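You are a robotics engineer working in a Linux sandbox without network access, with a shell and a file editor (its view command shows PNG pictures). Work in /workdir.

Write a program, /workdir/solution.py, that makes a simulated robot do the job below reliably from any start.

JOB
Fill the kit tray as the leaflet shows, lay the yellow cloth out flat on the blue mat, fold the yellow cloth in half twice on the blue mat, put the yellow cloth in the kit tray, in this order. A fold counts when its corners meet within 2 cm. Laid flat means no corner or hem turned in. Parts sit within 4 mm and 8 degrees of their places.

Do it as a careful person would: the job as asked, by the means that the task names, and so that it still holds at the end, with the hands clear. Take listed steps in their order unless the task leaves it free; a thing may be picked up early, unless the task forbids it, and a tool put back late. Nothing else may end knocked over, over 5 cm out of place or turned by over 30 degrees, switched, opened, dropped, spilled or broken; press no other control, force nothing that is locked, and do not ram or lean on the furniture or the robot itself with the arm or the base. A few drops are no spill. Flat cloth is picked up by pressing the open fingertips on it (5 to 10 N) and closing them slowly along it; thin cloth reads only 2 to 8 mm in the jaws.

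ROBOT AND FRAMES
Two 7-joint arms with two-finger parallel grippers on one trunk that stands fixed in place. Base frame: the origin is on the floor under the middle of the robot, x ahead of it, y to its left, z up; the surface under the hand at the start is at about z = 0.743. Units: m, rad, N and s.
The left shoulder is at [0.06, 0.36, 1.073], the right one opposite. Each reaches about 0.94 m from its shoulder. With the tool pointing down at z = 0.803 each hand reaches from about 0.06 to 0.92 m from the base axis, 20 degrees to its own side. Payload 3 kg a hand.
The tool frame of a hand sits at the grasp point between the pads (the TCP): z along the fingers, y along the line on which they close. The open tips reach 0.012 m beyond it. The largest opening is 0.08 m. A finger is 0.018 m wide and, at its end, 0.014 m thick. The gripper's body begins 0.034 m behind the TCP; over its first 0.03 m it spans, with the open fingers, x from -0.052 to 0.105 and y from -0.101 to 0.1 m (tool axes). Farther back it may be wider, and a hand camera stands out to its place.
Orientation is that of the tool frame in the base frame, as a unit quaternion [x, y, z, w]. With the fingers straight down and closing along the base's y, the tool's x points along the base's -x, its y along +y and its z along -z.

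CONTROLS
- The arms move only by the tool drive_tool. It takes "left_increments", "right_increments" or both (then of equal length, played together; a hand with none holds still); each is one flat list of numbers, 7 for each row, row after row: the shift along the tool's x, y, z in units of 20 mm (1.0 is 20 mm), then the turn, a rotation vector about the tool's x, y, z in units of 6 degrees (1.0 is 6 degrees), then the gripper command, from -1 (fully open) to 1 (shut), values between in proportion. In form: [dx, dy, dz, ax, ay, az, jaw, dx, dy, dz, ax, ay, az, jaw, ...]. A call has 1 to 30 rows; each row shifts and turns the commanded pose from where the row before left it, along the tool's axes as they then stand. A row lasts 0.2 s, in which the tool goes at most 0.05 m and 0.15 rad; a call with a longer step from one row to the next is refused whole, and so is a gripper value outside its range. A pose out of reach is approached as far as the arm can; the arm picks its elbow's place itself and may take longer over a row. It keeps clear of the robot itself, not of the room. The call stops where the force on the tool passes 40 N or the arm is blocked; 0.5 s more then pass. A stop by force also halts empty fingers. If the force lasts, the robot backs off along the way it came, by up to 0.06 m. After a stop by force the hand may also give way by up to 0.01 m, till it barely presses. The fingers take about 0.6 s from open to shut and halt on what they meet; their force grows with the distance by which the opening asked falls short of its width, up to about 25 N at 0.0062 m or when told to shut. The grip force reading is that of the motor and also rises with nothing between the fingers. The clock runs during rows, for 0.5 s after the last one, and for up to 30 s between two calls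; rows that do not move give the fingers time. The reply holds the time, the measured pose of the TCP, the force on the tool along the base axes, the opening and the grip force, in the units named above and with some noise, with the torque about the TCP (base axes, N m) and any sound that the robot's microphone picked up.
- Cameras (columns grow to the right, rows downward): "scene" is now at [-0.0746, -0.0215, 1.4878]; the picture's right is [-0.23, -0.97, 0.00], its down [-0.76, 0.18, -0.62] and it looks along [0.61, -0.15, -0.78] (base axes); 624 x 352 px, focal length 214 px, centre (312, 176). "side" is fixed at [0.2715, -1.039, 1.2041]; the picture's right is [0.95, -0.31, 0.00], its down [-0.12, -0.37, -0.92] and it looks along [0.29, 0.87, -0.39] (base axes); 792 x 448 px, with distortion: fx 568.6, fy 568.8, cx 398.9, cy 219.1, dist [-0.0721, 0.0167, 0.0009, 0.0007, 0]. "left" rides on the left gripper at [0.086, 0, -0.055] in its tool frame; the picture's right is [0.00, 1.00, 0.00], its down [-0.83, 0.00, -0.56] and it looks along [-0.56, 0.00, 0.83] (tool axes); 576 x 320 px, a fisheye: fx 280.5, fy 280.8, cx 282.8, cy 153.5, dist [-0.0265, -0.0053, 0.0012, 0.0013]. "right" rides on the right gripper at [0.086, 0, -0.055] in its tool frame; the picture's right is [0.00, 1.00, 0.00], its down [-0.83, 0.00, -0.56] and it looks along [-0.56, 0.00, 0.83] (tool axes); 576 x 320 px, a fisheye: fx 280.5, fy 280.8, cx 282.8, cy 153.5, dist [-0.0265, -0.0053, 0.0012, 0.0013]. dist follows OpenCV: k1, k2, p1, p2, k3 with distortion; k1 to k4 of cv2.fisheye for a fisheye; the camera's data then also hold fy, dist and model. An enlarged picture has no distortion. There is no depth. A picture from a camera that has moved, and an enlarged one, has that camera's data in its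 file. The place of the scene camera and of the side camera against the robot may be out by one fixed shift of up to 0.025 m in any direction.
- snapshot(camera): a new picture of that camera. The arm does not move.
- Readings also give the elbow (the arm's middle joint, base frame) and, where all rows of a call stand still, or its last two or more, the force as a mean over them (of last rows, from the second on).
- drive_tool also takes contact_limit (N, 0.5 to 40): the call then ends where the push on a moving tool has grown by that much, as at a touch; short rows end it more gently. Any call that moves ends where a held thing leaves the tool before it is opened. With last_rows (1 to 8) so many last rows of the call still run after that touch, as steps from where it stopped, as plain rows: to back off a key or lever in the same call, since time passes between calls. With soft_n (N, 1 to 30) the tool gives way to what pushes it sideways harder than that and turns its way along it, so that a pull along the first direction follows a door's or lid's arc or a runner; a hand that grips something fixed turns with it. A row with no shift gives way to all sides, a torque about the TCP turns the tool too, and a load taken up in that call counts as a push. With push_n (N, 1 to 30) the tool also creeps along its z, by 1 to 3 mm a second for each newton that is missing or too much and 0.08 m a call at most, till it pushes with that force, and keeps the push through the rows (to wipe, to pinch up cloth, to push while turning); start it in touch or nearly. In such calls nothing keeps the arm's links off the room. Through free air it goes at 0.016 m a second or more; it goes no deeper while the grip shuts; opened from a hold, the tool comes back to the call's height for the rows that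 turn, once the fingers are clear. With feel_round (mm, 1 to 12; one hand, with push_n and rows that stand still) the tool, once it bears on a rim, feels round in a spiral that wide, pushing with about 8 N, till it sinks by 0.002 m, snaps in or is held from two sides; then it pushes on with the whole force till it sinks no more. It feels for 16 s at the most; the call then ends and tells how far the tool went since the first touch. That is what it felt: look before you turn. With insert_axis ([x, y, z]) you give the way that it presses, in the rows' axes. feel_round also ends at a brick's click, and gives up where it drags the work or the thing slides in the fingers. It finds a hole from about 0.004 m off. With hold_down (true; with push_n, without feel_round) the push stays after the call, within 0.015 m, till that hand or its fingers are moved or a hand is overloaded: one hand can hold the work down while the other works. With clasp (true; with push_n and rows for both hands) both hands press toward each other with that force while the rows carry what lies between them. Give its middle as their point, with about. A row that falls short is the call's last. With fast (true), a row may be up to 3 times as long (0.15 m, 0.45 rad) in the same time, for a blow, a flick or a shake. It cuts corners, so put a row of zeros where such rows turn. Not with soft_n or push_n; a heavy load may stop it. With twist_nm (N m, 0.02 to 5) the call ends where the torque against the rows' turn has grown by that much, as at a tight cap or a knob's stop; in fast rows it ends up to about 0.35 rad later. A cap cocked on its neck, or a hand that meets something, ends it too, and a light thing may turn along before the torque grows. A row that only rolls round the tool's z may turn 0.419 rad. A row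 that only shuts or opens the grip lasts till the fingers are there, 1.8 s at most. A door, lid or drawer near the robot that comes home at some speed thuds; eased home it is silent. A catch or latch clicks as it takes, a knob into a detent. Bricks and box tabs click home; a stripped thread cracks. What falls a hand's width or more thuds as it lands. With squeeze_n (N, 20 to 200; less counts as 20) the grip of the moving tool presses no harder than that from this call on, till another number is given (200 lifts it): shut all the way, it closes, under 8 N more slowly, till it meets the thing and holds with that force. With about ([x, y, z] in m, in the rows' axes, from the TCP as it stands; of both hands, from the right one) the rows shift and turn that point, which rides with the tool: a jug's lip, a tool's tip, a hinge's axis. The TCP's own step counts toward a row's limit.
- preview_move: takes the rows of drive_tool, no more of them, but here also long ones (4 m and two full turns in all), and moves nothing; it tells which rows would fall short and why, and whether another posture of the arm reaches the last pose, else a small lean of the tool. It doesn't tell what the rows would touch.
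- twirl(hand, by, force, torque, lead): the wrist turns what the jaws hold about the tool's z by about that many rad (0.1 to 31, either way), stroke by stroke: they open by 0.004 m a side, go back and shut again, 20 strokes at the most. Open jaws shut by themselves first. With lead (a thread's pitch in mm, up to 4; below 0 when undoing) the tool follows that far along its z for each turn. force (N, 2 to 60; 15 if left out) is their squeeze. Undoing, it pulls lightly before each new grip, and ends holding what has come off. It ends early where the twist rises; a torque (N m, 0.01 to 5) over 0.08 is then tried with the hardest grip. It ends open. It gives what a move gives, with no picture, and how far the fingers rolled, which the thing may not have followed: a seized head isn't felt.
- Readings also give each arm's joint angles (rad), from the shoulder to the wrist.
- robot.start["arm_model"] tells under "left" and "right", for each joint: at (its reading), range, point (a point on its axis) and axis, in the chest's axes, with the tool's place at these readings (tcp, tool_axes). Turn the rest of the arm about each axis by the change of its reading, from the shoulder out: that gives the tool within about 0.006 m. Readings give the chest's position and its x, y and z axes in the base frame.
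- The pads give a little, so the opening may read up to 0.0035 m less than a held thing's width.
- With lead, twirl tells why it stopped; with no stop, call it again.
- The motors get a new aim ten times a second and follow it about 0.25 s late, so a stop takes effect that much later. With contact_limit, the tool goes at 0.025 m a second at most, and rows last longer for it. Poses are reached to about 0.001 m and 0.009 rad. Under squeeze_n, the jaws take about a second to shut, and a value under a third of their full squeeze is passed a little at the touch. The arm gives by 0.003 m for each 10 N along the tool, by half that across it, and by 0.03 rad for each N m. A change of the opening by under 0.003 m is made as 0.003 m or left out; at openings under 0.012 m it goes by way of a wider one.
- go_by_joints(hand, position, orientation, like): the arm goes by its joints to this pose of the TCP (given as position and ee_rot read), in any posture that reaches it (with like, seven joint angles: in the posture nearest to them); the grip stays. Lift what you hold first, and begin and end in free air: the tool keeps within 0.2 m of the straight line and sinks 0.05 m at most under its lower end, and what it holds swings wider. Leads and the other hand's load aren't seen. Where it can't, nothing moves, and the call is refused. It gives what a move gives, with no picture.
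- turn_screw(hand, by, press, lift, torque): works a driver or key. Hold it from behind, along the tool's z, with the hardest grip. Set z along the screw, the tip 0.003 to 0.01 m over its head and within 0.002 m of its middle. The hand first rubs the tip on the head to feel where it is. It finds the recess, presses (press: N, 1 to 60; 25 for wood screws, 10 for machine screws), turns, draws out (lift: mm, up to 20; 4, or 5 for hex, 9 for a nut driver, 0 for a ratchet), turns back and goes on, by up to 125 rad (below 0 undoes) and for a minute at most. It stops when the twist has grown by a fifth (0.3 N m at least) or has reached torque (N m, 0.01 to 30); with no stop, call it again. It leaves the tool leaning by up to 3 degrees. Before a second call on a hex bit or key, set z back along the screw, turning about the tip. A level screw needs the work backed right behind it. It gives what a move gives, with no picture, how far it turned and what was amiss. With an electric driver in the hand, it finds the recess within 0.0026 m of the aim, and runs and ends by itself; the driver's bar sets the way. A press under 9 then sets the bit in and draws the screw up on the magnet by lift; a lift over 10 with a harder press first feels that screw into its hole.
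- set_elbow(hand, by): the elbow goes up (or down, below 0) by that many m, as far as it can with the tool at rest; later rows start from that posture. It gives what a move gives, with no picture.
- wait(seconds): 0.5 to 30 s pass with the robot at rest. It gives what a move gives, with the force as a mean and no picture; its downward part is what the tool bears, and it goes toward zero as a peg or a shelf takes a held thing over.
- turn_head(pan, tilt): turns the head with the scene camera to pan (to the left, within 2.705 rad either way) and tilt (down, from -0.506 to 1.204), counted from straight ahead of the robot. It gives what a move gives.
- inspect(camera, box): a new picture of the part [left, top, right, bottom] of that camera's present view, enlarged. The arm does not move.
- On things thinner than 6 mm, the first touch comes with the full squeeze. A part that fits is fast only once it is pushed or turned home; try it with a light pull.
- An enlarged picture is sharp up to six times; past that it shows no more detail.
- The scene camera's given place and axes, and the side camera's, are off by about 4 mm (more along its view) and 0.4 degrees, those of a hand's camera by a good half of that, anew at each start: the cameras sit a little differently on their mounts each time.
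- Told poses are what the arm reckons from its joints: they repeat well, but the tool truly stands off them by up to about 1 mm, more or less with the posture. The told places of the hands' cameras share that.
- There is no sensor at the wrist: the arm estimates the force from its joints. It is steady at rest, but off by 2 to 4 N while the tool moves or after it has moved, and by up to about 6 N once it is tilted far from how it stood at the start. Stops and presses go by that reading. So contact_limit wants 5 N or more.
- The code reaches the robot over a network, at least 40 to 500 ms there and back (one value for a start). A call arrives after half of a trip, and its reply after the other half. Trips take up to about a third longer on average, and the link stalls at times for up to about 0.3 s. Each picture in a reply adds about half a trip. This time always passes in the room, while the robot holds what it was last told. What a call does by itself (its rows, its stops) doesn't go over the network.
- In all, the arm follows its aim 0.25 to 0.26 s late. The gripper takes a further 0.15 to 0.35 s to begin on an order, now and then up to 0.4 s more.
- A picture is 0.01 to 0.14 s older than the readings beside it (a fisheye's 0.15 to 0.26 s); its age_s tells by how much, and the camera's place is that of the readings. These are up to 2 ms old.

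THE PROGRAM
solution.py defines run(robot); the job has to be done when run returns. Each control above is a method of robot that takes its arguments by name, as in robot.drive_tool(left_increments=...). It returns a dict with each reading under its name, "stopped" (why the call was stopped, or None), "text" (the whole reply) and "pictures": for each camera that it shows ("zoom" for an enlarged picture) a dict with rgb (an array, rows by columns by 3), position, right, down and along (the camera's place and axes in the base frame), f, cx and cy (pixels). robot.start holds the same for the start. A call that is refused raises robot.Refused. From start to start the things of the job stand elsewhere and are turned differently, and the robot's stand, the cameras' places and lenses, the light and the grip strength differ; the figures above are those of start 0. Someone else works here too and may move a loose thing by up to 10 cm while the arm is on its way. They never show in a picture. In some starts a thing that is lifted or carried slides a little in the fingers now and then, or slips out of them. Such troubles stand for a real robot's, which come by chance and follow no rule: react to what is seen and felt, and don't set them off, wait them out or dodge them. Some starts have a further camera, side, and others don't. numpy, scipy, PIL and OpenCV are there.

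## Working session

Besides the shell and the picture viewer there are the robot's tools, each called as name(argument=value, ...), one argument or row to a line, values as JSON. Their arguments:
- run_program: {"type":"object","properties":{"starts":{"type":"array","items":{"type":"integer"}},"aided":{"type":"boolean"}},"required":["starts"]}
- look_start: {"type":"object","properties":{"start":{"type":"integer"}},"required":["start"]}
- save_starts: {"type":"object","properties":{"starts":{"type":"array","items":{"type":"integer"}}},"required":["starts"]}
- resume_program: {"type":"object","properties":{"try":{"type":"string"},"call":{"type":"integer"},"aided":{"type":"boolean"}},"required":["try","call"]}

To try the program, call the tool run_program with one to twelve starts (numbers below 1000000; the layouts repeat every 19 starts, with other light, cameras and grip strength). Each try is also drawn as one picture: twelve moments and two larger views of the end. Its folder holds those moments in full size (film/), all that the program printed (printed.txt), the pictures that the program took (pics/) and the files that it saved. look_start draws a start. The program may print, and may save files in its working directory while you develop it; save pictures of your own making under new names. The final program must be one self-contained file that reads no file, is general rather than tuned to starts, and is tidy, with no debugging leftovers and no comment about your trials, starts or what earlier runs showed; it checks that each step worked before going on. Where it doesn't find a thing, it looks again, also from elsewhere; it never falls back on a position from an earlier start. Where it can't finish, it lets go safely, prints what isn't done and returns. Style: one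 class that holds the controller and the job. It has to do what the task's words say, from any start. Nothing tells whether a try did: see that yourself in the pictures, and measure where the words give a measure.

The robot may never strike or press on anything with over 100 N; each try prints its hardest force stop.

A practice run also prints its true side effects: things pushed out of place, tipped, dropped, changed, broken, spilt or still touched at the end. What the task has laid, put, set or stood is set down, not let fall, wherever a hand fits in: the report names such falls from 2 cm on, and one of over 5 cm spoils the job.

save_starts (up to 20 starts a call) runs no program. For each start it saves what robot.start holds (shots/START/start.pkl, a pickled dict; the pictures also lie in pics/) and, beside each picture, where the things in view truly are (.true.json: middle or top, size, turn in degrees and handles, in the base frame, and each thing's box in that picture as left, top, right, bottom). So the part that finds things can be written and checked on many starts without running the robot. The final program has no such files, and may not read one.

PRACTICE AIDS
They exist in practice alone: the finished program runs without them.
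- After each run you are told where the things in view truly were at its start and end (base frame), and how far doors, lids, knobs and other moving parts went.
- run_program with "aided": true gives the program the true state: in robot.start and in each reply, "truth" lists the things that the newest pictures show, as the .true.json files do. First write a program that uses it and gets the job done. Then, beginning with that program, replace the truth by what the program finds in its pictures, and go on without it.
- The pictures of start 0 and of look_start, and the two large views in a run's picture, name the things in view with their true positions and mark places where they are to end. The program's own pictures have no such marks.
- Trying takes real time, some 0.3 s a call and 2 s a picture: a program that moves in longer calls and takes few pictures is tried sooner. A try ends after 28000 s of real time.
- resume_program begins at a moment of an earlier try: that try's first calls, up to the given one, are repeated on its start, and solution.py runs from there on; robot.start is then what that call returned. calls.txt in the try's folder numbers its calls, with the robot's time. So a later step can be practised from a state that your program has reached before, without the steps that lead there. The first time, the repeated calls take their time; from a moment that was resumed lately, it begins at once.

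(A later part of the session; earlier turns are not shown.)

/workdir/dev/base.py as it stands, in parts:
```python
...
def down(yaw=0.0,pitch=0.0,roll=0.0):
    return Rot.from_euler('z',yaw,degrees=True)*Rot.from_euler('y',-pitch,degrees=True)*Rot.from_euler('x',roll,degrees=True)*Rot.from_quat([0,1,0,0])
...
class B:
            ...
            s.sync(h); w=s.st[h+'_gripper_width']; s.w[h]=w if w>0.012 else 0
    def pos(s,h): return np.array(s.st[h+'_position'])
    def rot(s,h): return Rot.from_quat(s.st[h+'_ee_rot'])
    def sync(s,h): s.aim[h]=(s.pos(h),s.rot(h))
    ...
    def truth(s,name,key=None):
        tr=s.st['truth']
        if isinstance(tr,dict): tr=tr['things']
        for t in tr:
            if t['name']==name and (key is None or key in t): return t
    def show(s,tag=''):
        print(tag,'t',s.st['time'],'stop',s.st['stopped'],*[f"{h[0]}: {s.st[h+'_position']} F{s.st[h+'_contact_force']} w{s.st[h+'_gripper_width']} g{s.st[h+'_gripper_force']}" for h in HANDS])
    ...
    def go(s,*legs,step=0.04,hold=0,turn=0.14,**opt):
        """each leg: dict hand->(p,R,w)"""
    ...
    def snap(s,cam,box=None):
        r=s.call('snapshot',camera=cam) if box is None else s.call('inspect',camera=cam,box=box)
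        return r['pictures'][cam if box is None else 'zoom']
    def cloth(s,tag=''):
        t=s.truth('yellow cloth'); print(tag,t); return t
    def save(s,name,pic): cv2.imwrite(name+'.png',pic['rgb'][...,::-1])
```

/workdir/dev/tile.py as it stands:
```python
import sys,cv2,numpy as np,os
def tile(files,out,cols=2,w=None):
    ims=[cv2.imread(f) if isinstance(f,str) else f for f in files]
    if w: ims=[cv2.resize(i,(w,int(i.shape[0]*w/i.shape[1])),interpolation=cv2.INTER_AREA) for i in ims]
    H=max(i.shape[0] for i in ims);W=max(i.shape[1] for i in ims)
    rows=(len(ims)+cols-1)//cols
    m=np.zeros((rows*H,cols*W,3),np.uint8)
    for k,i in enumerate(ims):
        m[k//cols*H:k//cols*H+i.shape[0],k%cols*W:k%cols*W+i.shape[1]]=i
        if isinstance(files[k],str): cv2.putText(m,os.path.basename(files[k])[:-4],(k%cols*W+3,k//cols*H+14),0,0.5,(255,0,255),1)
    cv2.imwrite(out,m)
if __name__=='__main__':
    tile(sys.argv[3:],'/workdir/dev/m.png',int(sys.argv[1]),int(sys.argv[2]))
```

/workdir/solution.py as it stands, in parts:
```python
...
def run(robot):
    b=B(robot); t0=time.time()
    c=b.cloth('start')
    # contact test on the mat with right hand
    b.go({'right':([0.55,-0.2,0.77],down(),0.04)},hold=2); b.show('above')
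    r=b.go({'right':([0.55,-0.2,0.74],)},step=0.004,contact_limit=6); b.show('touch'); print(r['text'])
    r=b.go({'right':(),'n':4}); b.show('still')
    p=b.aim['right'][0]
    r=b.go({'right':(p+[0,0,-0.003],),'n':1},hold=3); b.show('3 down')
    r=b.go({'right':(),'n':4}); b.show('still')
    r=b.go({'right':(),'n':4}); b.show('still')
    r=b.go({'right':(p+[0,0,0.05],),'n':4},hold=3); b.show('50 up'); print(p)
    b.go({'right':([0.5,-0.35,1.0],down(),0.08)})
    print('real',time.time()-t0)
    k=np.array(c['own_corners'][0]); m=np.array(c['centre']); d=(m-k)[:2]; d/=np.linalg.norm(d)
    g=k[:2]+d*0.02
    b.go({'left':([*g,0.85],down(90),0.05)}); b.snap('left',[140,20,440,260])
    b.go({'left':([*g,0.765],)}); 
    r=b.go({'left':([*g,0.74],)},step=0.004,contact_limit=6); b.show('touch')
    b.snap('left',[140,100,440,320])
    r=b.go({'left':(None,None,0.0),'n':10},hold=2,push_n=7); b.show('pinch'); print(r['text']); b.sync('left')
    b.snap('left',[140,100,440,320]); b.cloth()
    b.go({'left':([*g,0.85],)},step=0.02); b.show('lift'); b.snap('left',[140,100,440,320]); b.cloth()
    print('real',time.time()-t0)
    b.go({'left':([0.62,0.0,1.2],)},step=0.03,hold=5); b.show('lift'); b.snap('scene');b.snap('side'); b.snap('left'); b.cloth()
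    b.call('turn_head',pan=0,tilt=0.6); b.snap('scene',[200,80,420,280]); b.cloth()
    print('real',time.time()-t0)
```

View /workdir/dev/m.png

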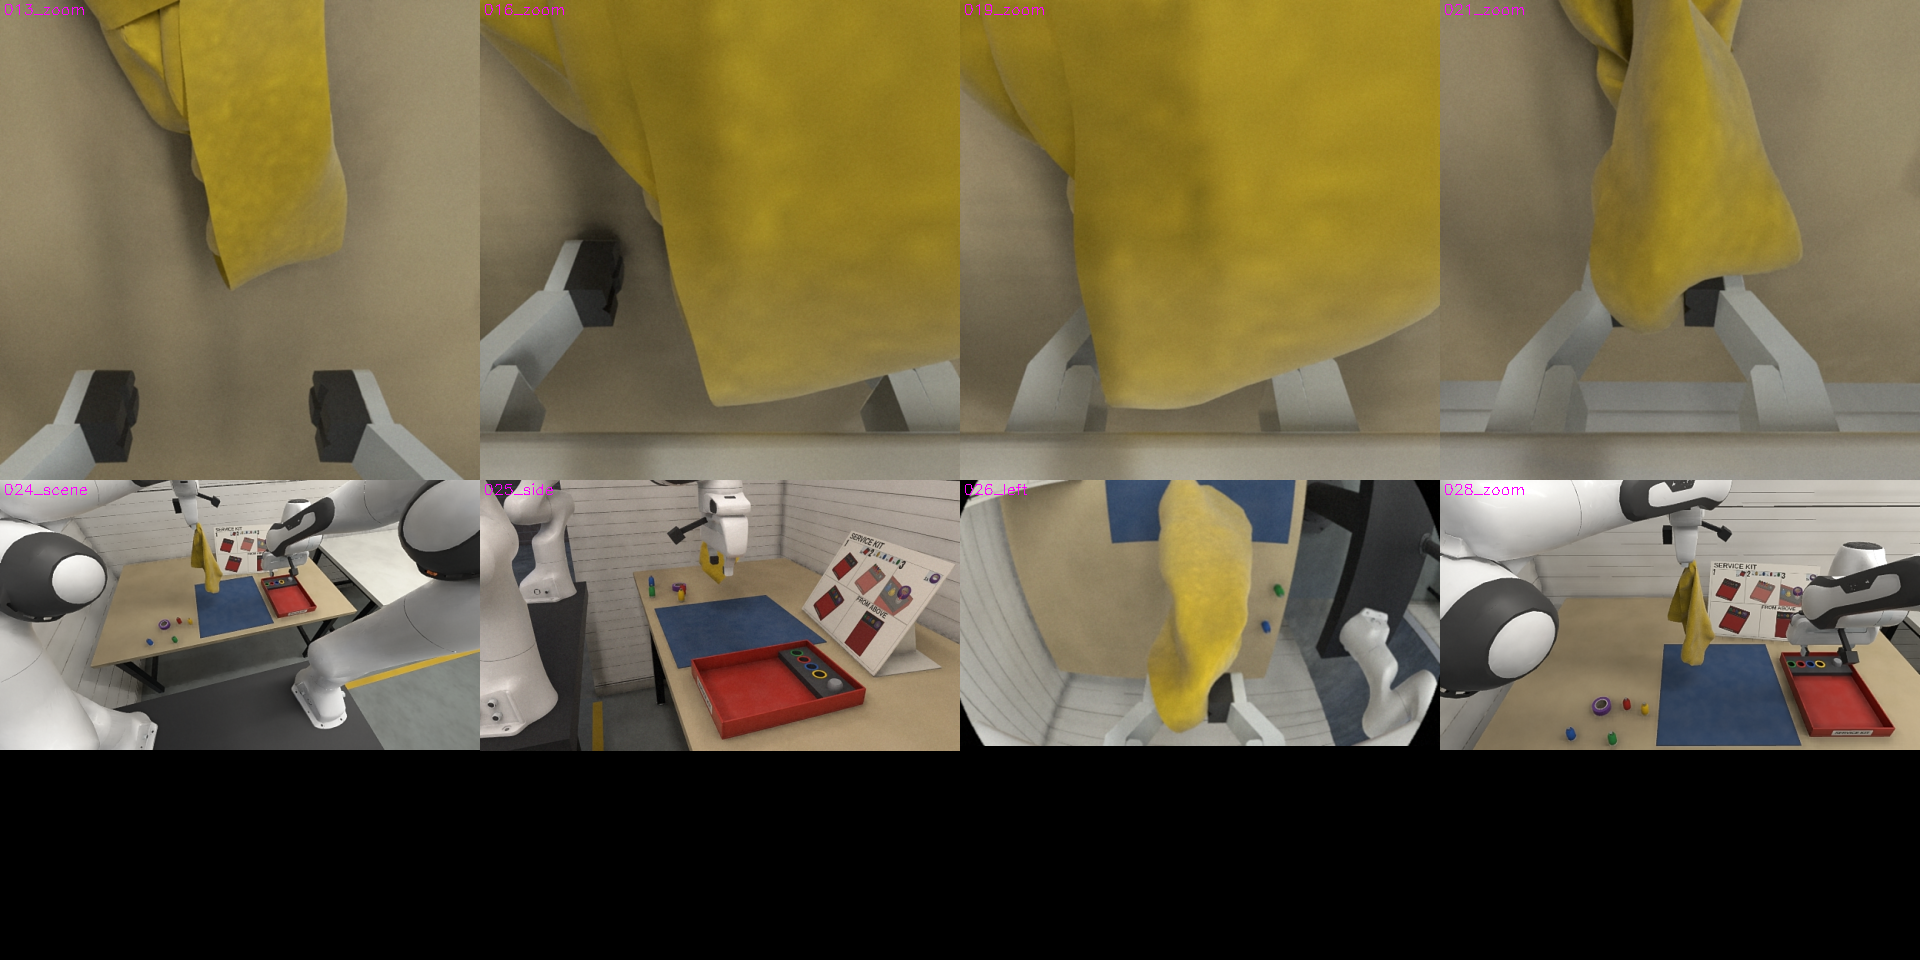

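```bash
cd /workdir; cat >> dev/base.py <<'E'
def project(pic,P):
    d=np.asarray(P,float)-pic['position']; x,y,z=d@pic['right'],d@pic['down'],d@pic['along']
    if pic.get('model')=='fisheye':
        r=np.hypot(x,y)+1e-9; t=np.arctan2(r,z); k=pic['dist']; t=t*(1+k[0]*t**2+k[1]*t**4+k[2]*t**6+k[3]*t**8)
        return np.stack([pic['cx']+pic['f']*t*x/r,pic['cy']+pic['fy']*t*y/r],-1)
    z=np.maximum(z,1e-6)
    return np.stack([pic['cx']+pic['f']*x/z,pic['cy']+pic['f']*y/z],-1)
def topview(pic,c,half=0.27,res=0.001,z=0.745):
    n=int(2*half/res); a=half-(np.arange(n)+0.5)*res
    X,Y=np.meshgrid(c[0]+a,c[1]+a,indexing='ij')
    uv=project(pic,np.stack([X,Y,X*0+z],-1)).astype(np.float32)
    return cv2.remap(pic['rgb'],uv[...,0]-0.5,uv[...,1]-0.5,cv2.INTER_LINEAR)
class X(B):
    def __init__(s,robot):
        super().__init__(robot); s.k=0
        s.mat=np.array(s.truth('blue mat')['top']); s.zt=0.7555
    def park(s,h,w=0.08): return ([0.45,s.mat[1]+(0.42 if h=='left' else -0.38),1.05],down(),w)
    def top(s,h,tag,c=None):
        c=s.mat if c is None else c
        s.go({h:([c[0]-0.05,c[1],1.10],down(0,-22))},hold=2)
        pic=s.snap(h,[130,0,436,240]); t=s.truth('yellow cloth')
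        im=np.ascontiguousarray(topview(pic,c))
        for i,k in enumerate(t['own_corners']):
            q=(int((c[1]+0.27-k[1])*1000),int((c[0]+0.27-k[0])*1000)); cv2.circle(im,q,4,(255,0,0),1); cv2.putText(im,str(i),(q[0]+6,q[1]),0,0.6,(255,0,0),2)
        cv2.putText(im,f"{tag} {t['lies_open']}",(5,20),0,0.7,(255,255,255),2)
        s.k+=1; cv2.imwrite(f'v{s.k:02d}.png',im[...,::-1]); print(tag,s.st['time'],t['own_corners'],t['lies_open'],t['top_z']); return t
    def side(s,tag,p,half=0.27):
        sc=s.snap('scene'); u=project(sc,p); r=half/np.linalg.norm(p-sc['position'])*sc['f']
        box=[int(np.clip(v,0,m)) for v,m in zip([u[0]-r,u[1]-r,u[0]+r,u[1]+r],[624,352,624,352])]
        pic=s.snap('scene',box); t=s.truth('yellow cloth'); im=np.ascontiguousarray(pic['rgb'])
        for i,k in enumerate(t['own_corners']):
            q=tuple(int(v) for v in project(pic,k)); cv2.circle(im,q,3,(255,0,0),1); cv2.putText(im,str(i),(q[0]+6,q[1]),0,0.5,(255,0,0),1)
        cv2.putText(im,tag,(140,20),0,0.7,(255,0,0),2)
        s.k+=1; cv2.imwrite(f'v{s.k:02d}.png',cv2.resize(im[:,136:488,::-1],(540,540))); print(tag,s.st['time'],t['own_corners']); return t
    def pinch(s,G,w=0.04,z=None,push=6):
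        z=s.zt if z is None else z
        s.go({h:([*g[:2],0.83],down(g[2]),w) for h,g in G.items()},{h:([*g[:2],z+0.012],) for h,g in G.items()},{'step':0.004,**{h:([*g[:2],z+0.002],) for h,g in G.items()}})
        s.go({'n':4,**{h:() for h in G}},{'n':8,**{h:(None,None,0.0) for h in G}},hold=2,push_n=push); s.show('pinch')
        for h in G: s.sync(h)
def nearyaw(a,pref,period=180): return pref+(a-pref+period/2)%period-period/2
E
cat > dev/e2.py <<'E'
def run(robot):
    b=X(robot); t0=time.time(); m=b.mat
    c=b.truth('yellow cloth'); g=np.array(c['centre']); k=np.array(c['own_corners']); d=k[0]-k[2]
    yaw=nearyaw(np.degrees(np.arctan2(d[1],d[0])),45)
    b.go({'right':b.park('right'),'left':([*g[:2],0.88],down(yaw),0.06)},{'left':([*g[:2],0.775],)},{'left':(None,None,0.0),'n':5},hold=2); b.show('grab')
    b.go({'left':([*g[:2],1.1],)},{'left':([m[0],m[1]-0.08,1.1],)},hold=5); b.show('up')
    t=b.side('hang1',np.array([m[0],m[1]-0.08,0.95])); low=min(k[2] for k in t['own_corners']); L=1.1-low
    b.go({'left':([m[0],m[1]-0.08,0.745+L],)},{'left':([m[0],m[1]-0.08+L,0.78],)},{'left':([m[0],m[1]-0.05+L,0.77],)},{'left':(None,None,0.06),'n':3},{'left':([m[0],m[1]-0.05+L,0.9],)},{'left':b.park('left')},step=0.03)
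    t=b.top('right','lay1'); k=np.array(t['own_corners']); i=np.argmin(k[:,1]); d=(np.array(t['centre'])-k[i])[:2]; d/=np.linalg.norm(d)
    g=k[i,:2]+d*0.022; yaw=nearyaw(np.degrees(np.arctan2(d[1],d[0])),45)
    b.pinch({'right':(*g,yaw)})
    b.go({'right':([m[0],m[1]+0.15,1.22],)},hold=6,step=0.03); b.show('up')
    t=b.side('hang2',np.array([m[0],m[1]+0.15,1.0])); low=min(k[2] for k in t['own_corners']); L=1.22-low
    b.go({'right':([m[0],m[1]+0.2,0.745+L],)},{'right':([m[0],m[1]-0.16,0.79],)},{'right':([m[0],m[1]-0.18,0.765],)},{'right':(None,None,0.05),'n':3},{'right':([m[0],m[1]-0.18,0.9],)},step=0.03)
    t=b.top('right','lay2')
    print('real',time.time()-t0)
E
cat dev/base.py dev/e2.py > solution.py
```

```text
(no output)
```

run_program(
  starts=[0,2,3,9],
  aided=true,
)

```text
start 0: the program ran to its end; ended at 53 s after 17 calls; force stops 0; side effects: none; picture: runs/004_start0/film.png
truly, at the start (base frame, m): green service fuse middle [0.41, 0.199, 0.765], turned 63.0 degrees; red service fuse middle [0.522, 0.177, 0.765], turned 118.0 degrees; blue service fuse middle [0.424, 0.317, 0.765], turned -141.0 degrees; yellow service fuse middle [0.505, 0.12, 0.765], turned -28.0 degrees; purple tape roll middle [0.525, 0.256, 0.749], turned 45.0 degrees; yellow cloth middle [0.716, 0.13, 0.76], its own corners [[0.717, 0.244, 0.742], [0.683, 0.173, 0.741], [0.669, -0.004, 0.744], [0.754, 0.129, 0.755]], 22% lying open; blue mat top [0.61, -0.12, 0.743], turned -90.0 degrees; kit tray top [0.54, -0.465, 0.744], turned -90.0 degrees; kit tray middle [0.58, -0.465, 0.76], turned -90.0 degrees
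truly, at the end (base frame, m): green service fuse middle [0.41, 0.199, 0.765], turned 63.0 degrees; red service fuse middle [0.522, 0.177, 0.765], turned 118.0 degrees; blue service fuse middle [0.424, 0.317, 0.765], turned -141.0 degrees; yellow service fuse middle [0.505, 0.12, 0.765], turned -28.0 degrees; purple tape roll middle [0.525, 0.256, 0.749], turned 45.0 degrees; yellow cloth middle [0.615, -0.109, 0.751], its own corners [[0.588, 0.076, 0.744], [0.662, -0.081, 0.744], [0.612, -0.324, 0.764], [0.617, -0.061, 0.75]], 39% lying open; blue mat top [0.61, -0.12, 0.743], turned -90.0 degrees; kit tray top [0.54, -0.465, 0.744], turned -90.0 degrees
grab t 10.8 stop None l: [0.7158, 0.1301, 0.7747] F[0.3, -4.0, 1.4] w0.0023 g5.0 r: [0.4502, -0.5, 1.0504] F[1.4, -1.4, 0.0] w0.08 g0.0
up t 15.2 stop None l: [0.6193, -0.1668, 1.0994] F[1.0, -2.4, 0.3] w0.0023 g5.0 r: [0.4501, -0.5, 1.0497] F[0.8, -1.5, -0.2] w0.08 g0.0
hang1 15.2 [[0.578, -0.155, 0.972], [0.632, -0.1, 0.846], [0.647, -0.195, 0.82], [0.656, -0.151, 1.071]]
lay1 27.6 [[0.576, 0.052, 0.744], [0.602, -0.047, 0.744], [0.572, -0.103, 0.747], [0.662, 0.15, 0.741]] 0.32 0.786
pinch t 36.5 stop None l: [0.4602, 0.3333, 1.0496] F[1.4, -2.1, -0.4] w0.0776 g0.1 r: [0.5787, -0.0816, 0.757] F[1.6, -0.4, 5.6] w0.002 g24.3
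up t 41.5 stop None l: [0.4603, 0.3332, 1.0495] F[1.1, -2.5, 0.3] w0.0776 g0.1 r: [0.6108, 0.0314, 1.2169] F[1.0, -0.8, -0.2] w0.002 g25.1
hang2 41.5 [[0.588, 0.023, 0.844], [0.667, 0.052, 0.951], [0.606, 0.008, 1.217], [0.627, 0.049, 0.978]]
lay2 52.4 [[0.588, 0.076, 0.744], [0.662, -0.081, 0.744], [0.612, -0.324, 0.764], [0.617, -0.061, 0.75]] 0.39 0.778
real 121.18594169616699

start 2: the program ran to its end; ended at 60 s after 17 calls; force stops 0; side effects: none; picture: runs/004_start2/film.png
truly, at the start (base frame, m): green service fuse middle [0.355, 0.205, 0.765], turned 42.0 degrees; red service fuse middle [0.437, 0.375, 0.765], turned 46.0 degrees; blue service fuse middle [0.3, 0.24, 0.765], turned -159.0 degrees; yellow service fuse middle [0.319, 0.287, 0.765], turned 104.0 degrees; purple tape roll middle [0.479, 0.29, 0.749], turned -55.0 degrees; yellow cloth middle [0.579, 0.257, 0.757], its own corners [[0.622, 0.357, 0.741], [0.572, 0.292, 0.74], [0.484, 0.179, 0.744], [0.62, 0.238, 0.743]], 20% lying open; blue mat top [0.51, -0.02, 0.743], turned -90.0 degrees; kit tray top [0.44, -0.365, 0.744], turned -90.0 degrees
truly, at the end (base frame, m): green service fuse middle [0.355, 0.205, 0.765], turned 42.0 degrees; red service fuse middle [0.437, 0.375, 0.765], turned 46.0 degrees; blue service fuse middle [0.3, 0.24, 0.765], turned -159.0 degrees; yellow service fuse middle [0.319, 0.287, 0.765], turned 104.0 degrees; purple tape roll middle [0.479, 0.29, 0.749], turned -55.0 degrees; yellow cloth middle [0.512, -0.025, 0.751], its own corners [[0.554, 0.067, 0.746], [0.513, -0.007, 0.744], [0.521, -0.22, 0.747], [0.43, 0.044, 0.754]], 37% lying open; blue mat top [0.51, -0.02, 0.743], turned -90.0 degrees; kit tray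 top [0.44, -0.365, 0.744], turned -90.0 degrees
grab t 10.3 stop None l: [0.5792, 0.2566, 0.7748] F[0.3, -0.8, 0.4] w0.0019 g6.1 r: [0.4501, -0.3994, 1.0499] F[-1.4, -0.5, -1.4] w0.08 g0.1
up t 15.8 stop None l: [0.5103, -0.0992, 1.0992] F[0.2, 0.0, -0.1] w0.0019 g5.5 r: [0.4502, -0.3995, 1.0498] F[-0.9, -0.5, -0.7] w0.08 g0.0
hang1 15.8 [[0.507, -0.057, 0.981], [0.515, -0.095, 0.833], [0.536, -0.117, 0.805], [0.512, -0.129, 0.954]]
lay1 29.4 [[0.505, 0.172, 0.744], [0.534, -0.001, 0.744], [0.596, -0.014, 0.763], [0.495, 0.099, 0.745]] 0.34 0.783
pinch t 40.0 stop None l: [0.4506, 0.4007, 1.0491] F[0.4, 0.5, 0.6] w0.08 g0.1 r: [0.5864, 0.0059, 0.7564] F[0.2, -0.1, 5.4] w0.0021 g33.2
up t 45.4 stop None l: [0.4507, 0.4007, 1.049] F[0.6, 1.0, -0.1] w0.08 g0.0 r: [0.5108, 0.1295, 1.2172] F[-0.5, -0.3, -0.9] w0.0021 g32.8
hang2 45.4 [[0.576, 0.146, 0.897], [0.535, 0.126, 0.979], [0.522, 0.107, 1.211], [0.427, 0.161, 0.969]]
lay2 59.2 [[0.554, 0.067, 0.746], [0.513, -0.007, 0.744], [0.521, -0.22, 0.747], [0.43, 0.044, 0.754]] 0.37 0.773
real 144.33113861083984

start 3: the program ran to its end; ended at 49 s after 17 calls; force stops 0; side effects: none; picture: runs/004_start3/film.png
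truly, at the start (base frame, m): green service fuse middle [0.536, 0.388, 0.765], turned -107.0 degrees; red service fuse middle [0.542, 0.439, 0.765], turned 121.0 degrees; blue service fuse middle [0.452, 0.457, 0.765], turned 46.0 degrees; yellow service fuse middle [0.427, 0.223, 0.765], turned 49.0 degrees; purple tape roll middle [0.519, 0.29, 0.749], turned 51.0 degrees; yellow cloth middle [0.706, 0.253, 0.758], its own corners [[0.742, 0.346, 0.741], [0.7, 0.27, 0.741], [0.62, 0.17, 0.744], [0.647, 0.289, 0.741]], 24% lying open; blue mat top [0.61, -0.02, 0.743], turned -90.0 degrees; kit tray top [0.54, -0.365, 0.744], turned -90.0 degrees; kit tray middle [0.58, -0.365, 0.76], turned -90.0 degrees
truly, at the end (base frame, m): green service fuse middle [0.536, 0.388, 0.765], turned -107.0 degrees; red service fuse middle [0.542, 0.439, 0.765], turned 121.0 degrees; blue service fuse middle [0.452, 0.457, 0.765], turned 46.0 degrees; yellow service fuse middle [0.427, 0.223, 0.765], turned 49.0 degrees; purple tape roll middle [0.519, 0.29, 0.749], turned 51.0 degrees; yellow cloth middle [0.623, 0.105, 0.754], its own corners [[0.688, 0.057, 0.747], [0.601, -0.031, 0.749], [0.583, 0.002, 0.755], [0.554, 0.246, 0.743]], 29% lying open; blue mat top [0.61, -0.02, 0.743], turned -90.0 degrees; kit tray top [0.54, -0.365, 0.744], turned -90.0 degrees
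grab t 10.7 stop None l: [0.7061, 0.2516, 0.775] F[-0.4, 0.6, 0.3] w0.0024 g7.5 r: [0.4496, -0.3994, 1.05] F[0.9, 1.2, 0.5] w0.08 g0.0
up t 16.2 stop None l: [0.6088, -0.1008, 1.1004] F[-0.2, 1.1, 1.5] w0.0024 g7.3 r: [0.4498, -0.3997, 1.0498] F[2.2, 1.2, 0.4] w0.08 g0.0
hang1 16.2 [[0.689, -0.096, 0.926], [0.585, -0.09, 0.82], [0.566, -0.124, 0.882], [0.576, -0.051, 1.048]]
lay1 29.9 [[0.683, 0.054, 0.748], [0.582, -0.025, 0.749], [0.571, 0.009, 0.767], [0.554, 0.247, 0.743]] 0.29 0.784
pinch t 39.8 stop None l: [0.4493, 0.3998, 1.0505] F[-0.2, 2.0, 2.1] w0.08 g0.1 r: [0.5885, -0.0031, 0.7577] F[1.2, 0.7, 5.3] w0.0 g25.2
up t 44.1 stop None l: [0.4493, 0.4, 1.0505] F[-0.4, 1.6, 2.3] w0.08 g0.0 r: [0.6079, 0.1237, 1.1896] F[2.9, 1.7, -0.7] w0.0 g25.3
hang2 44.1 [[0.688, 0.057, 0.747], [0.601, -0.031, 0.749], [0.583, 0.002, 0.755], [0.554, 0.246, 0.743]]
lay2 48.3 [[0.688, 0.057, 0.747], [0.601, -0.031, 0.749], [0.583, 0.002, 0.755], [0.554, 0.246, 0.743]] 0.29 0.78
real 96.18166041374207

start 9: the program ran to its end; ended at 70 s after 16 calls; force stops 1, the hardest at 42 N; side effects: none; picture: runs/004_start9/film.png
truly, at the start (base frame, m): green service fuse middle [0.479, 0.261, 0.765], turned -166.0 degrees; red service fuse middle [0.541, 0.485, 0.765], turned -65.0 degrees; blue service fuse middle [0.476, 0.374, 0.765], turned -56.0 degrees; yellow service fuse middle [0.426, 0.331, 0.765], turned 90.0 degrees; purple tape roll middle [0.379, 0.45, 0.749], turned 112.0 degrees; yellow cloth middle [0.679, 0.313, 0.76], its own corners [[0.693, 0.427, 0.741], [0.664, 0.343, 0.741], [0.627, 0.194, 0.744], [0.613, 0.242, 0.741]], 22% lying open; blue mat top [0.56, 0.03, 0.743], turned -90.0 degrees; kit tray top [0.49, -0.315, 0.744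], turned -90.0 degrees; kit tray middle [0.53, -0.315, 0.76], turned -90.0 degrees
truly, at the end (base frame, m): green service fuse middle [0.479, 0.261, 0.765], turned -166.0 degrees; red service fuse middle [0.541, 0.485, 0.765], turned -65.0 degrees; blue service fuse middle [0.476, 0.374, 0.765], turned -56.0 degrees; yellow service fuse middle [0.426, 0.331, 0.765], turned 90.0 degrees; purple tape roll middle [0.379, 0.45, 0.749], turned 112.0 degrees; yellow cloth middle [0.552, 0.029, 0.749], its own corners [[0.533, 0.128, 0.77], [0.674, 0.074, 0.752], [0.562, -0.179, 0.758], [0.637, 0.085, 0.744]], 46% lying open; blue mat top [0.56, 0.03, 0.743], turned -90.0 degrees; kit tray top [0.49, -0.315, 0.744], turned -90.0 degrees
grab t 16.4 stop None l: [0.6788, 0.3128, 0.7743] F[-0.6, 1.2, 1.5] w0.0025 g26.1 r: [0.4491, -0.3496, 1.0498] F[0.5, -0.1, 0.3] w0.08 g0.1
up t 22.1 stop None l: [0.5592, -0.0502, 1.0994] F[0.3, 1.8, 1.6] w0.0025 g26.5 r: [0.4491, -0.3495, 1.0498] F[1.3, 0.4, 0.1] w0.08 g0.1
hang1 22.1 [[0.6, 0.041, 1.019], [0.574, -0.026, 0.901], [0.541, -0.13, 0.898], [0.531, -0.056, 0.988]]
lay1 41.5 [[0.594, 0.169, 0.744], [0.563, 0.045, 0.744], [0.576, -0.029, 0.746], [0.532, 0.097, 0.744]] 0.29 0.789
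pinch t 52.8 stop None l: [0.4497, 0.4494, 1.0489] F[0.2, 1.4, 0.5] w0.08 g0.0 r: [0.5739, -0.0058, 0.7565] F[-0.5, -1.0, 6.8] w0.002 g26.2
up t 57.5 stop None l: [0.4497, 0.4495, 1.0489] F[-0.5, 0.4, 1.0] w0.08 g0.1 r: [0.5609, 0.17, 1.1907] F[0.4, -2.4, 0.1] w0.002 g25.5
hang2 57.5 [[0.495, 0.269, 0.896], [0.66, 0.2, 0.952], [0.563, 0.147, 1.189], [0.629, 0.154, 0.944]]
STOP stopped in row 25 (right hand): the force on the tool passed its limit at 42 N (the readings are from after the stop); the commanded pose is now the measured one
lay2 69.3 [[0.533, 0.128, 0.77], [0.674, 0.074, 0.752], [0.562, -0.179, 0.758], [0.637, 0.085, 0.744]] 0.46 0.773
real 168.8211646080017
```

```bash
cd /workdir; ls runs; ls $(ls -d runs/* | tail -1); python3 dev/tile.py 4 400 $(for d in $(ls -d runs/* | tail -4); do ls $d/v*.png; done)
```

```text
002_start0
003_start0
004_start0
004_start2
004_start3
004_start9
calls.txt
film
film.png
pics
printed.txt
solution.py
v01.png
v02.png
v03.png
v04.png
```

View /workdir/dev/m.png

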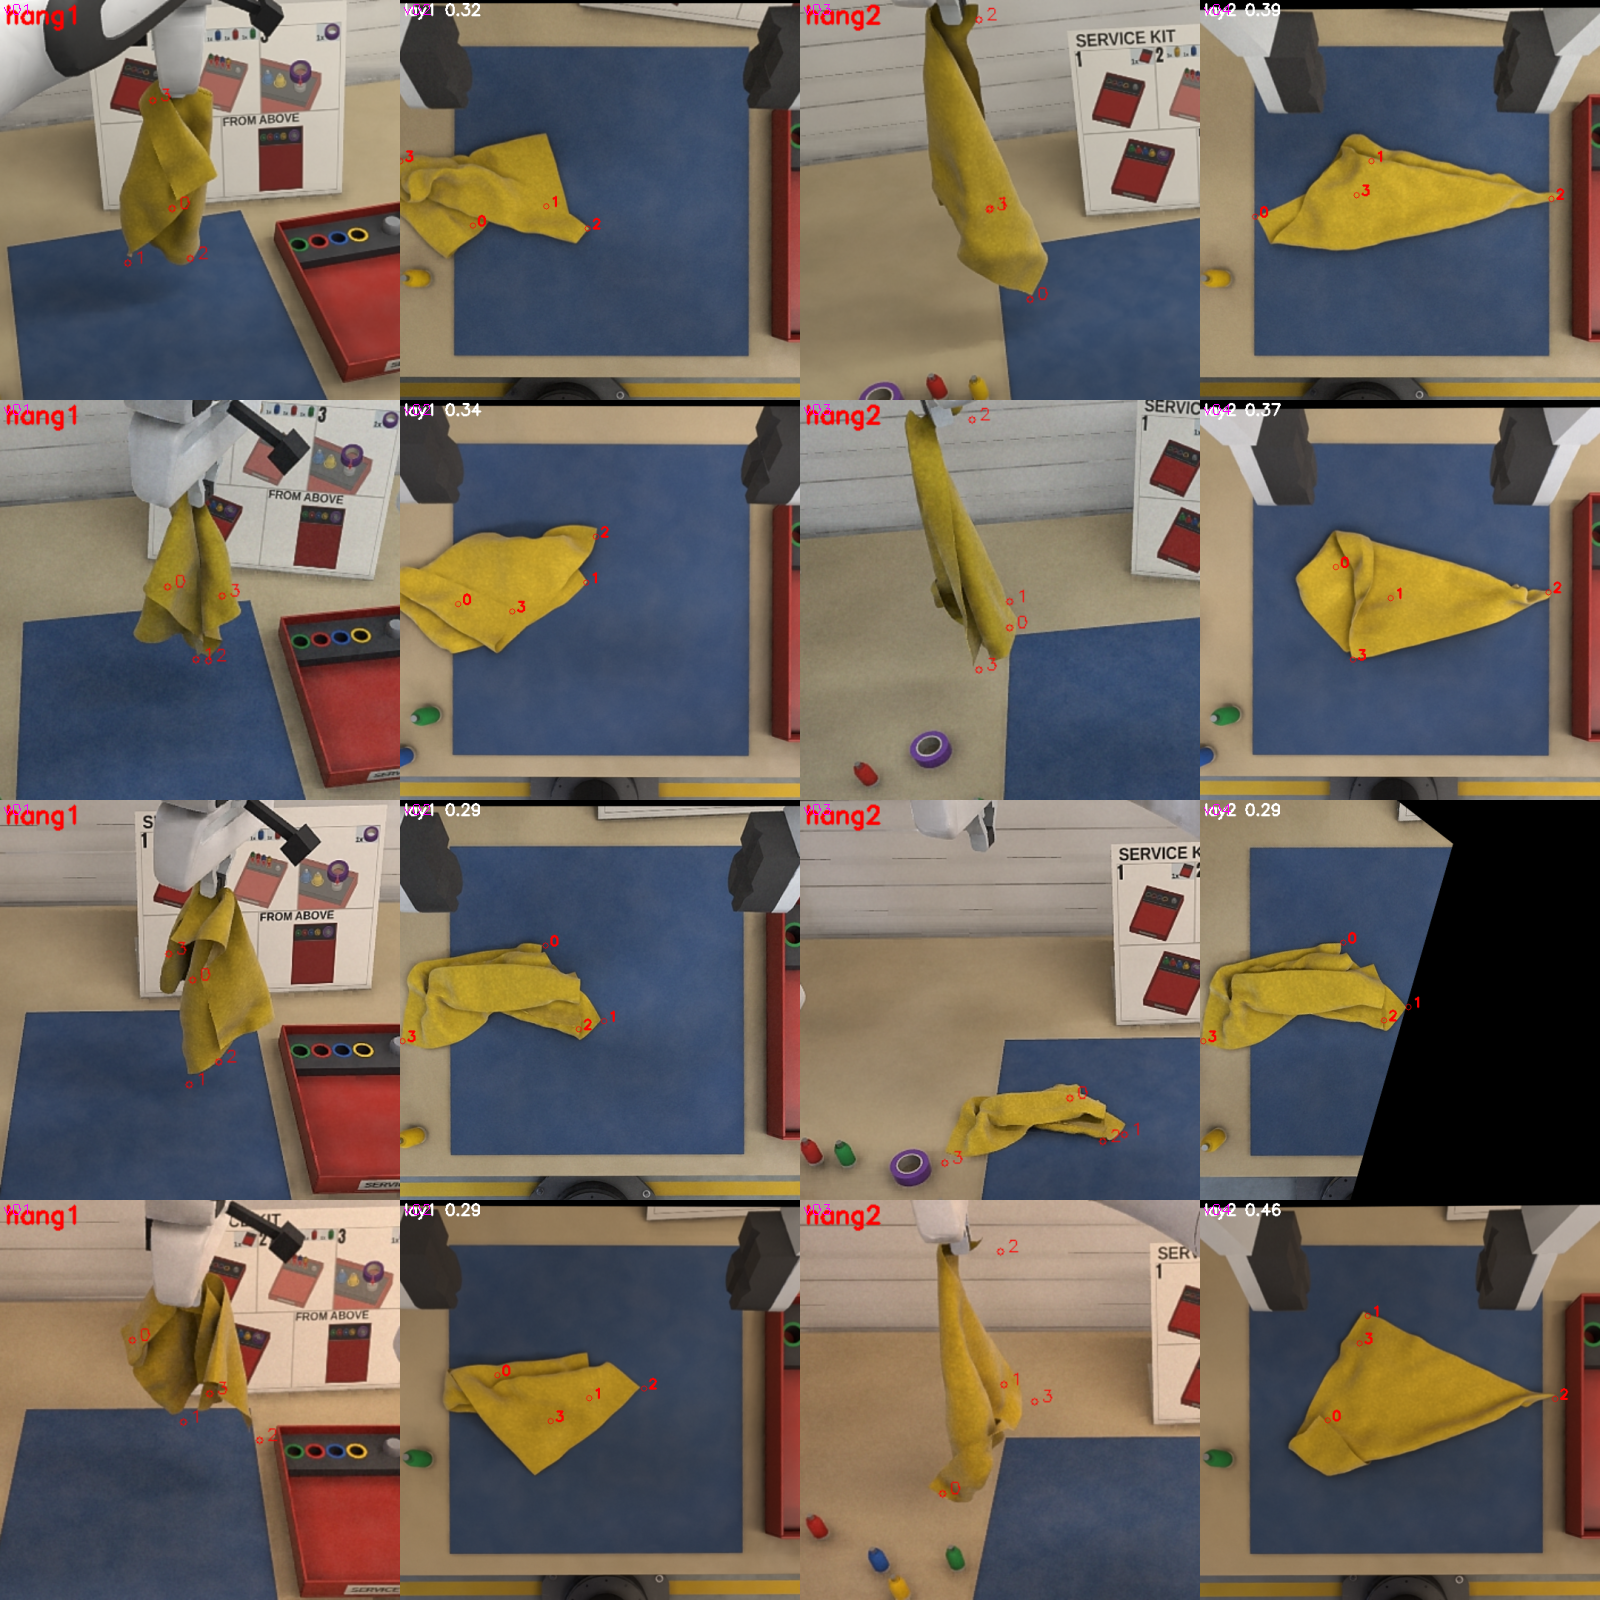

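```bash
cd /workdir; cat runs/004_start9/calls.txt; cat runs/004_start0/calls.txt | head -3
```

```text
1 16.4 s drive_tool
2 22.1 s drive_tool
3 22.6 s snapshot
4 23.2 s inspect
5 36.0 s drive_tool
6 38.1 s drive_tool
7 41.5 s drive_tool
8 42.0 s inspect
9 46.8 s drive_tool
10 52.8 s drive_tool
11 57.5 s drive_tool
12 58.1 s snapshot
13 58.7 s inspect
14 65.4 s drive_tool
15 69.3 s drive_tool
16 69.7 s inspect
1 10.8 s drive_tool
2 15.2 s drive_tool
3 15.2 s snapshot
```

```bash
cd /workdir; cat >> dev/base.py <<'E'
import builtins
_log=open('log.txt','w')
def print(*a):
    builtins.print(*a,file=_log); _log.flush()
def ymask(im):
    f=cv2.GaussianBlur(im.astype(np.float32),(0,0),1.0); R,G,Bl=f[...,0],f[...,1],f[...,2]
    m=(((G-Bl)/(G+5)>0.42)&(G>0.55*R)).astype(np.uint8)
    m=cv2.morphologyEx(m,cv2.MORPH_CLOSE,np.ones((3,3),np.uint8))
    cs,_=cv2.findContours(m,cv2.RETR_EXTERNAL,cv2.CHAIN_APPROX_NONE)
    return max(cs,key=cv2.contourArea)[:,0,:]
def resample(P,ds=0.002):
    P=np.vstack([P,P[:1]]); d=np.r_[0,np.cumsum(np.linalg.norm(np.diff(P,axis=0),axis=1))]
    t=np.arange(0,d[-1],ds); Q=np.stack([np.interp(t,d,P[:,0]),np.interp(t,d,P[:,1])],1)
    a=np.sum(Q[:,0]*np.roll(Q[:,1],-1)-Q[:,1]*np.roll(Q[:,0],-1))
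    return Q if a>0 else Q[::-1]
def unit(v): return v/np.linalg.norm(v,axis=-1,keepdims=True)
def ang(v): return np.degrees(np.arctan2(v[1],v[0]))
class Y(X):
    def look(s,h,tag,c=None,half=0.30):
        c=s.mat+[0,0.05,0] if c is None else c
        s.go({h:([s.mat[0]-0.05,c[1]-0.05,1.13],down(0,-22))},hold=2)
        pic=s.snap(h,[110,0,456,240]); t=s.truth('yellow cloth')
        im=np.ascontiguousarray(topview(pic,c,half)); C=ymask(im)
        P=resample(np.stack([c[0]+half-(C[:,1]+0.5)*0.001,c[1]+half-(C[:,0]+0.5)*0.001],1))
        s.px=lambda k:(int((c[1]+half-k[1])*1000),int((c[0]+half-k[0])*1000))
        for i,k in enumerate(t['own_corners']):
            q=s.px(k); cv2.circle(im,q,4,(255,0,0),1); cv2.putText(im,str(i),(q[0]+6,q[1]),0,0.7,(255,0,0),2)
        cv2.putText(im,f"{tag} {t['lies_open']}",(60,24),0,0.8,(255,255,255),2)
        s.k+=1; s.im=im; s.mark(); print(tag,s.st['time'],t['own_corners'],t['lies_open'],t['top_z']); return t,P
    def mark(s,g=None,w=0.04):
        if g is not None:
            d=np.array([np.cos(np.radians(g[2]+90)),np.sin(np.radians(g[2]+90))])*w/2
            cv2.line(s.im,s.px(g[:2]-d),s.px(g[:2]+d),(0,255,0),2)
        cv2.imwrite(f'v{s.k:02d}.png',s.im[...,::-1])
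    def pinch(s,G,w=0.04,z=None,push=7,n=3):
        z=s.zt if z is None else z
        s.go({h:([*g[:2],0.84],down(g[2]),w) for h,g in G.items()},{h:([*g[:2],z+0.012],) for h,g in G.items()},{'step':0.004,**{h:([*g[:2],z+0.003],) for h,g in G.items()}})
        s.go({'n':6,**{h:() for h in G}},{'n':n,**{h:(None,None,0.0) for h in G}},hold=1,push_n=push); s.show('pinch')
        for h in G: s.sync(h)
    def shake(s,hs,d,n=3):
        P={h:s.aim[h][0] for h in hs}; legs=[]
        for i in range(n):
            legs+=[{'n':1,**{h:(P[h]+d,) for h in hs}},{'n':1,**{h:(P[h],) for h in hs}}]
        s.go(*legs,hold=6,fast=True)
    def stretch(s,dmax):
        s.go({'left':(),'right':(),'n':3}); f0=s.st['right_contact_force'][1]-s.st['left_contact_force'][1]
        while True:
            pl,pr=s.aim['left'][0],s.aim['right'][0]
            if pl[1]-pr[1]>dmax: break
            s.go({'left':(pl+[0,0.005,0],),'right':(pr-[0,0.005,0],),'n':1},hold=2)
            f=(s.st['right_contact_force'][1]-s.st['left_contact_force'][1]-f0)/2
            print('stretch',round(s.pos('left')[1]-s.pos('right')[1],4),round(f,1),s.st['left_gripper_width'],s.st['right_gripper_width'])
            if f>4: break
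        return s.pos('left')[1]-s.pos('right')[1]
def corner_at(P,i,k=10):
    a,b=unit(P[(i+k)%len(P)]-P[i]),unit(P[i-k]-P[i]); return a,b,unit(a+b)
E
cat > dev/e3.py <<'E'
def run(robot):
    b=Y(robot); t0=time.time(); m=b.mat
    c=b.truth('yellow cloth'); g=np.array(c['centre']); k=np.array(c['own_corners']); d=k[0]-k[2]
    yaw=nearyaw(ang(d),-60)
    b.go({'right':b.park('right'),'left':([*g[:2],0.88],down(yaw),0.05)},{'left':([*g[:2],0.778],)},{'left':(None,None,0.0),'n':1},hold=2); b.show('grab')
    b.go({'left':([*g[:2],1.1],)},{'left':([m[0],m[1]-0.02,1.15],)},hold=3)
    b.shake(['left'],np.array([0,0,-0.1]))
    t=b.side('hang1',np.array([m[0],m[1],0.97])); low=min(k[2] for k in t['own_corners']); L=1.15-low
    b.go({'left':([m[0],m[1]-0.06,0.745+L],)},{'left':([m[0],m[1]-0.06+L,0.80],)},{'left':([m[0],m[1]-0.01+L,0.775],)},{'left':(None,None,0.06),'n':1},{'left':([m[0],m[1]+L,0.9],)},{'left':b.park('left')},step=0.03)
    t,P=b.look('right','lay1'); i=np.argmin(P[:,1]); u,v,d=corner_at(P,i)
    g=np.r_[P[i]+d*0.02,nearyaw(ang(d),-90)]; b.mark(g)
    b.go({'right':b.park('right')})
    b.pinch({'left':g})
    b.go({'left':([m[0]-0.03,m[1],1.24],)},hold=4,step=0.03); b.show('up')
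    t=b.side('hang2',np.array([m[0],m[1],1.0]))
    b.shake(['left'],np.array([0,0,-0.09]),4)
    t=b.side('shaken',np.array([m[0],m[1],1.0])); low=min(k[2] for k in t['own_corners']); L=1.24-low
    b.go({'left':([m[0],m[1]-0.12,0.745+L],)},{'left':([m[0],m[1]+0.2,0.81],)},{'left':([m[0],m[1]+0.27,0.78],)},step=0.03)
    t,P=b.look('right','lay2'); A=b.pos('left')[:2]
    i=np.argmax(np.linalg.norm(P-A,axis=1)); n=len(P)
    j=min([(i+35)%n,(i-35)%n],key=lambda j:np.linalg.norm(P[j]-A)*-1)
    tg=unit(P[(j+5)%n]-P[j-5]); nin=np.array([-tg[1],tg[0]])
    g=np.r_[P[j]+nin*0.012,nearyaw(ang(nin),90)]; b.mark(g)
    b.pinch({'right':g}); d=np.linalg.norm(A-g[:2])
    x=m[0]+0.05;y=m[1]+0.04
    b.go({'left':([x,y+d/2-0.02,1.1],),'right':([x,y-d/2+0.02,1.1],)},hold=2,step=0.03)
    d=b.stretch(0.42); t=b.side('taut',np.array([x,y,1.0]))
    b.go({'left':([x,y+d/2-0.008,1.1],),'right':([x,y-d/2+0.008,1.1],)}); d-=0.016
    b.shake(['left','right'],np.array([0,0,-0.08]),2)
    t=b.side('shaken',np.array([x,y,1.0])); low=min(k[2] for k in t['own_corners']); L=1.1-low
    two=lambda x,z:{'left':([x,y+d/2,z],),'right':([x,y-d/2,z],)}
    b.go(two(m[0]+0.14,0.745+L),two(m[0]+0.14-L,0.80),two(m[0]+0.10-L,0.77),{'right':(None,None,0.04),'n':1},{'right':([m[0]+0.1-L,y-d/2,0.9],)},step=0.03)
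    t,P=b.look('right','lay3')
    print('real',time.time()-t0)
E
cat dev/base.py dev/e3.py > solution.py
cat > dev/last.sh <<'E'
#!/bin/bash
# usage: last.sh cols width  -> tile v*.png of the newest run batch, one row a start
cd /workdir; n=$(ls runs | tail -1 | cut -d_ -f1)
python3 - "$n" "$@" <<'P'
import sys,glob,numpy as np,cv2,re
n,cols,w=sys.argv[1],int(sys.argv[2]),int(sys.argv[3]); first=int(sys.argv[4]) if len(sys.argv)>4 else 0
rows=[]
for d in sorted(glob.glob(f'runs/{n}_*'),key=lambda d:int(re.findall(r'start(\d+)',d)[0])):
    ims=[cv2.resize(cv2.imread(f),(w,w),interpolation=cv2.INTER_AREA) for f in sorted(glob.glob(d+'/v*.png'))[first:first+cols]]
    ims+=[np.zeros((w,w,3),np.uint8)]*(cols-len(ims)); r=np.hstack(ims); cv2.putText(r,d.split('start')[1],(2,w-6),0,0.6,(255,0,255),2); rows.append(r)
cv2.imwrite('dev/m.png',np.vstack(rows))
P
E
chmod +x dev/last.sh
```

```text
(no output)
```

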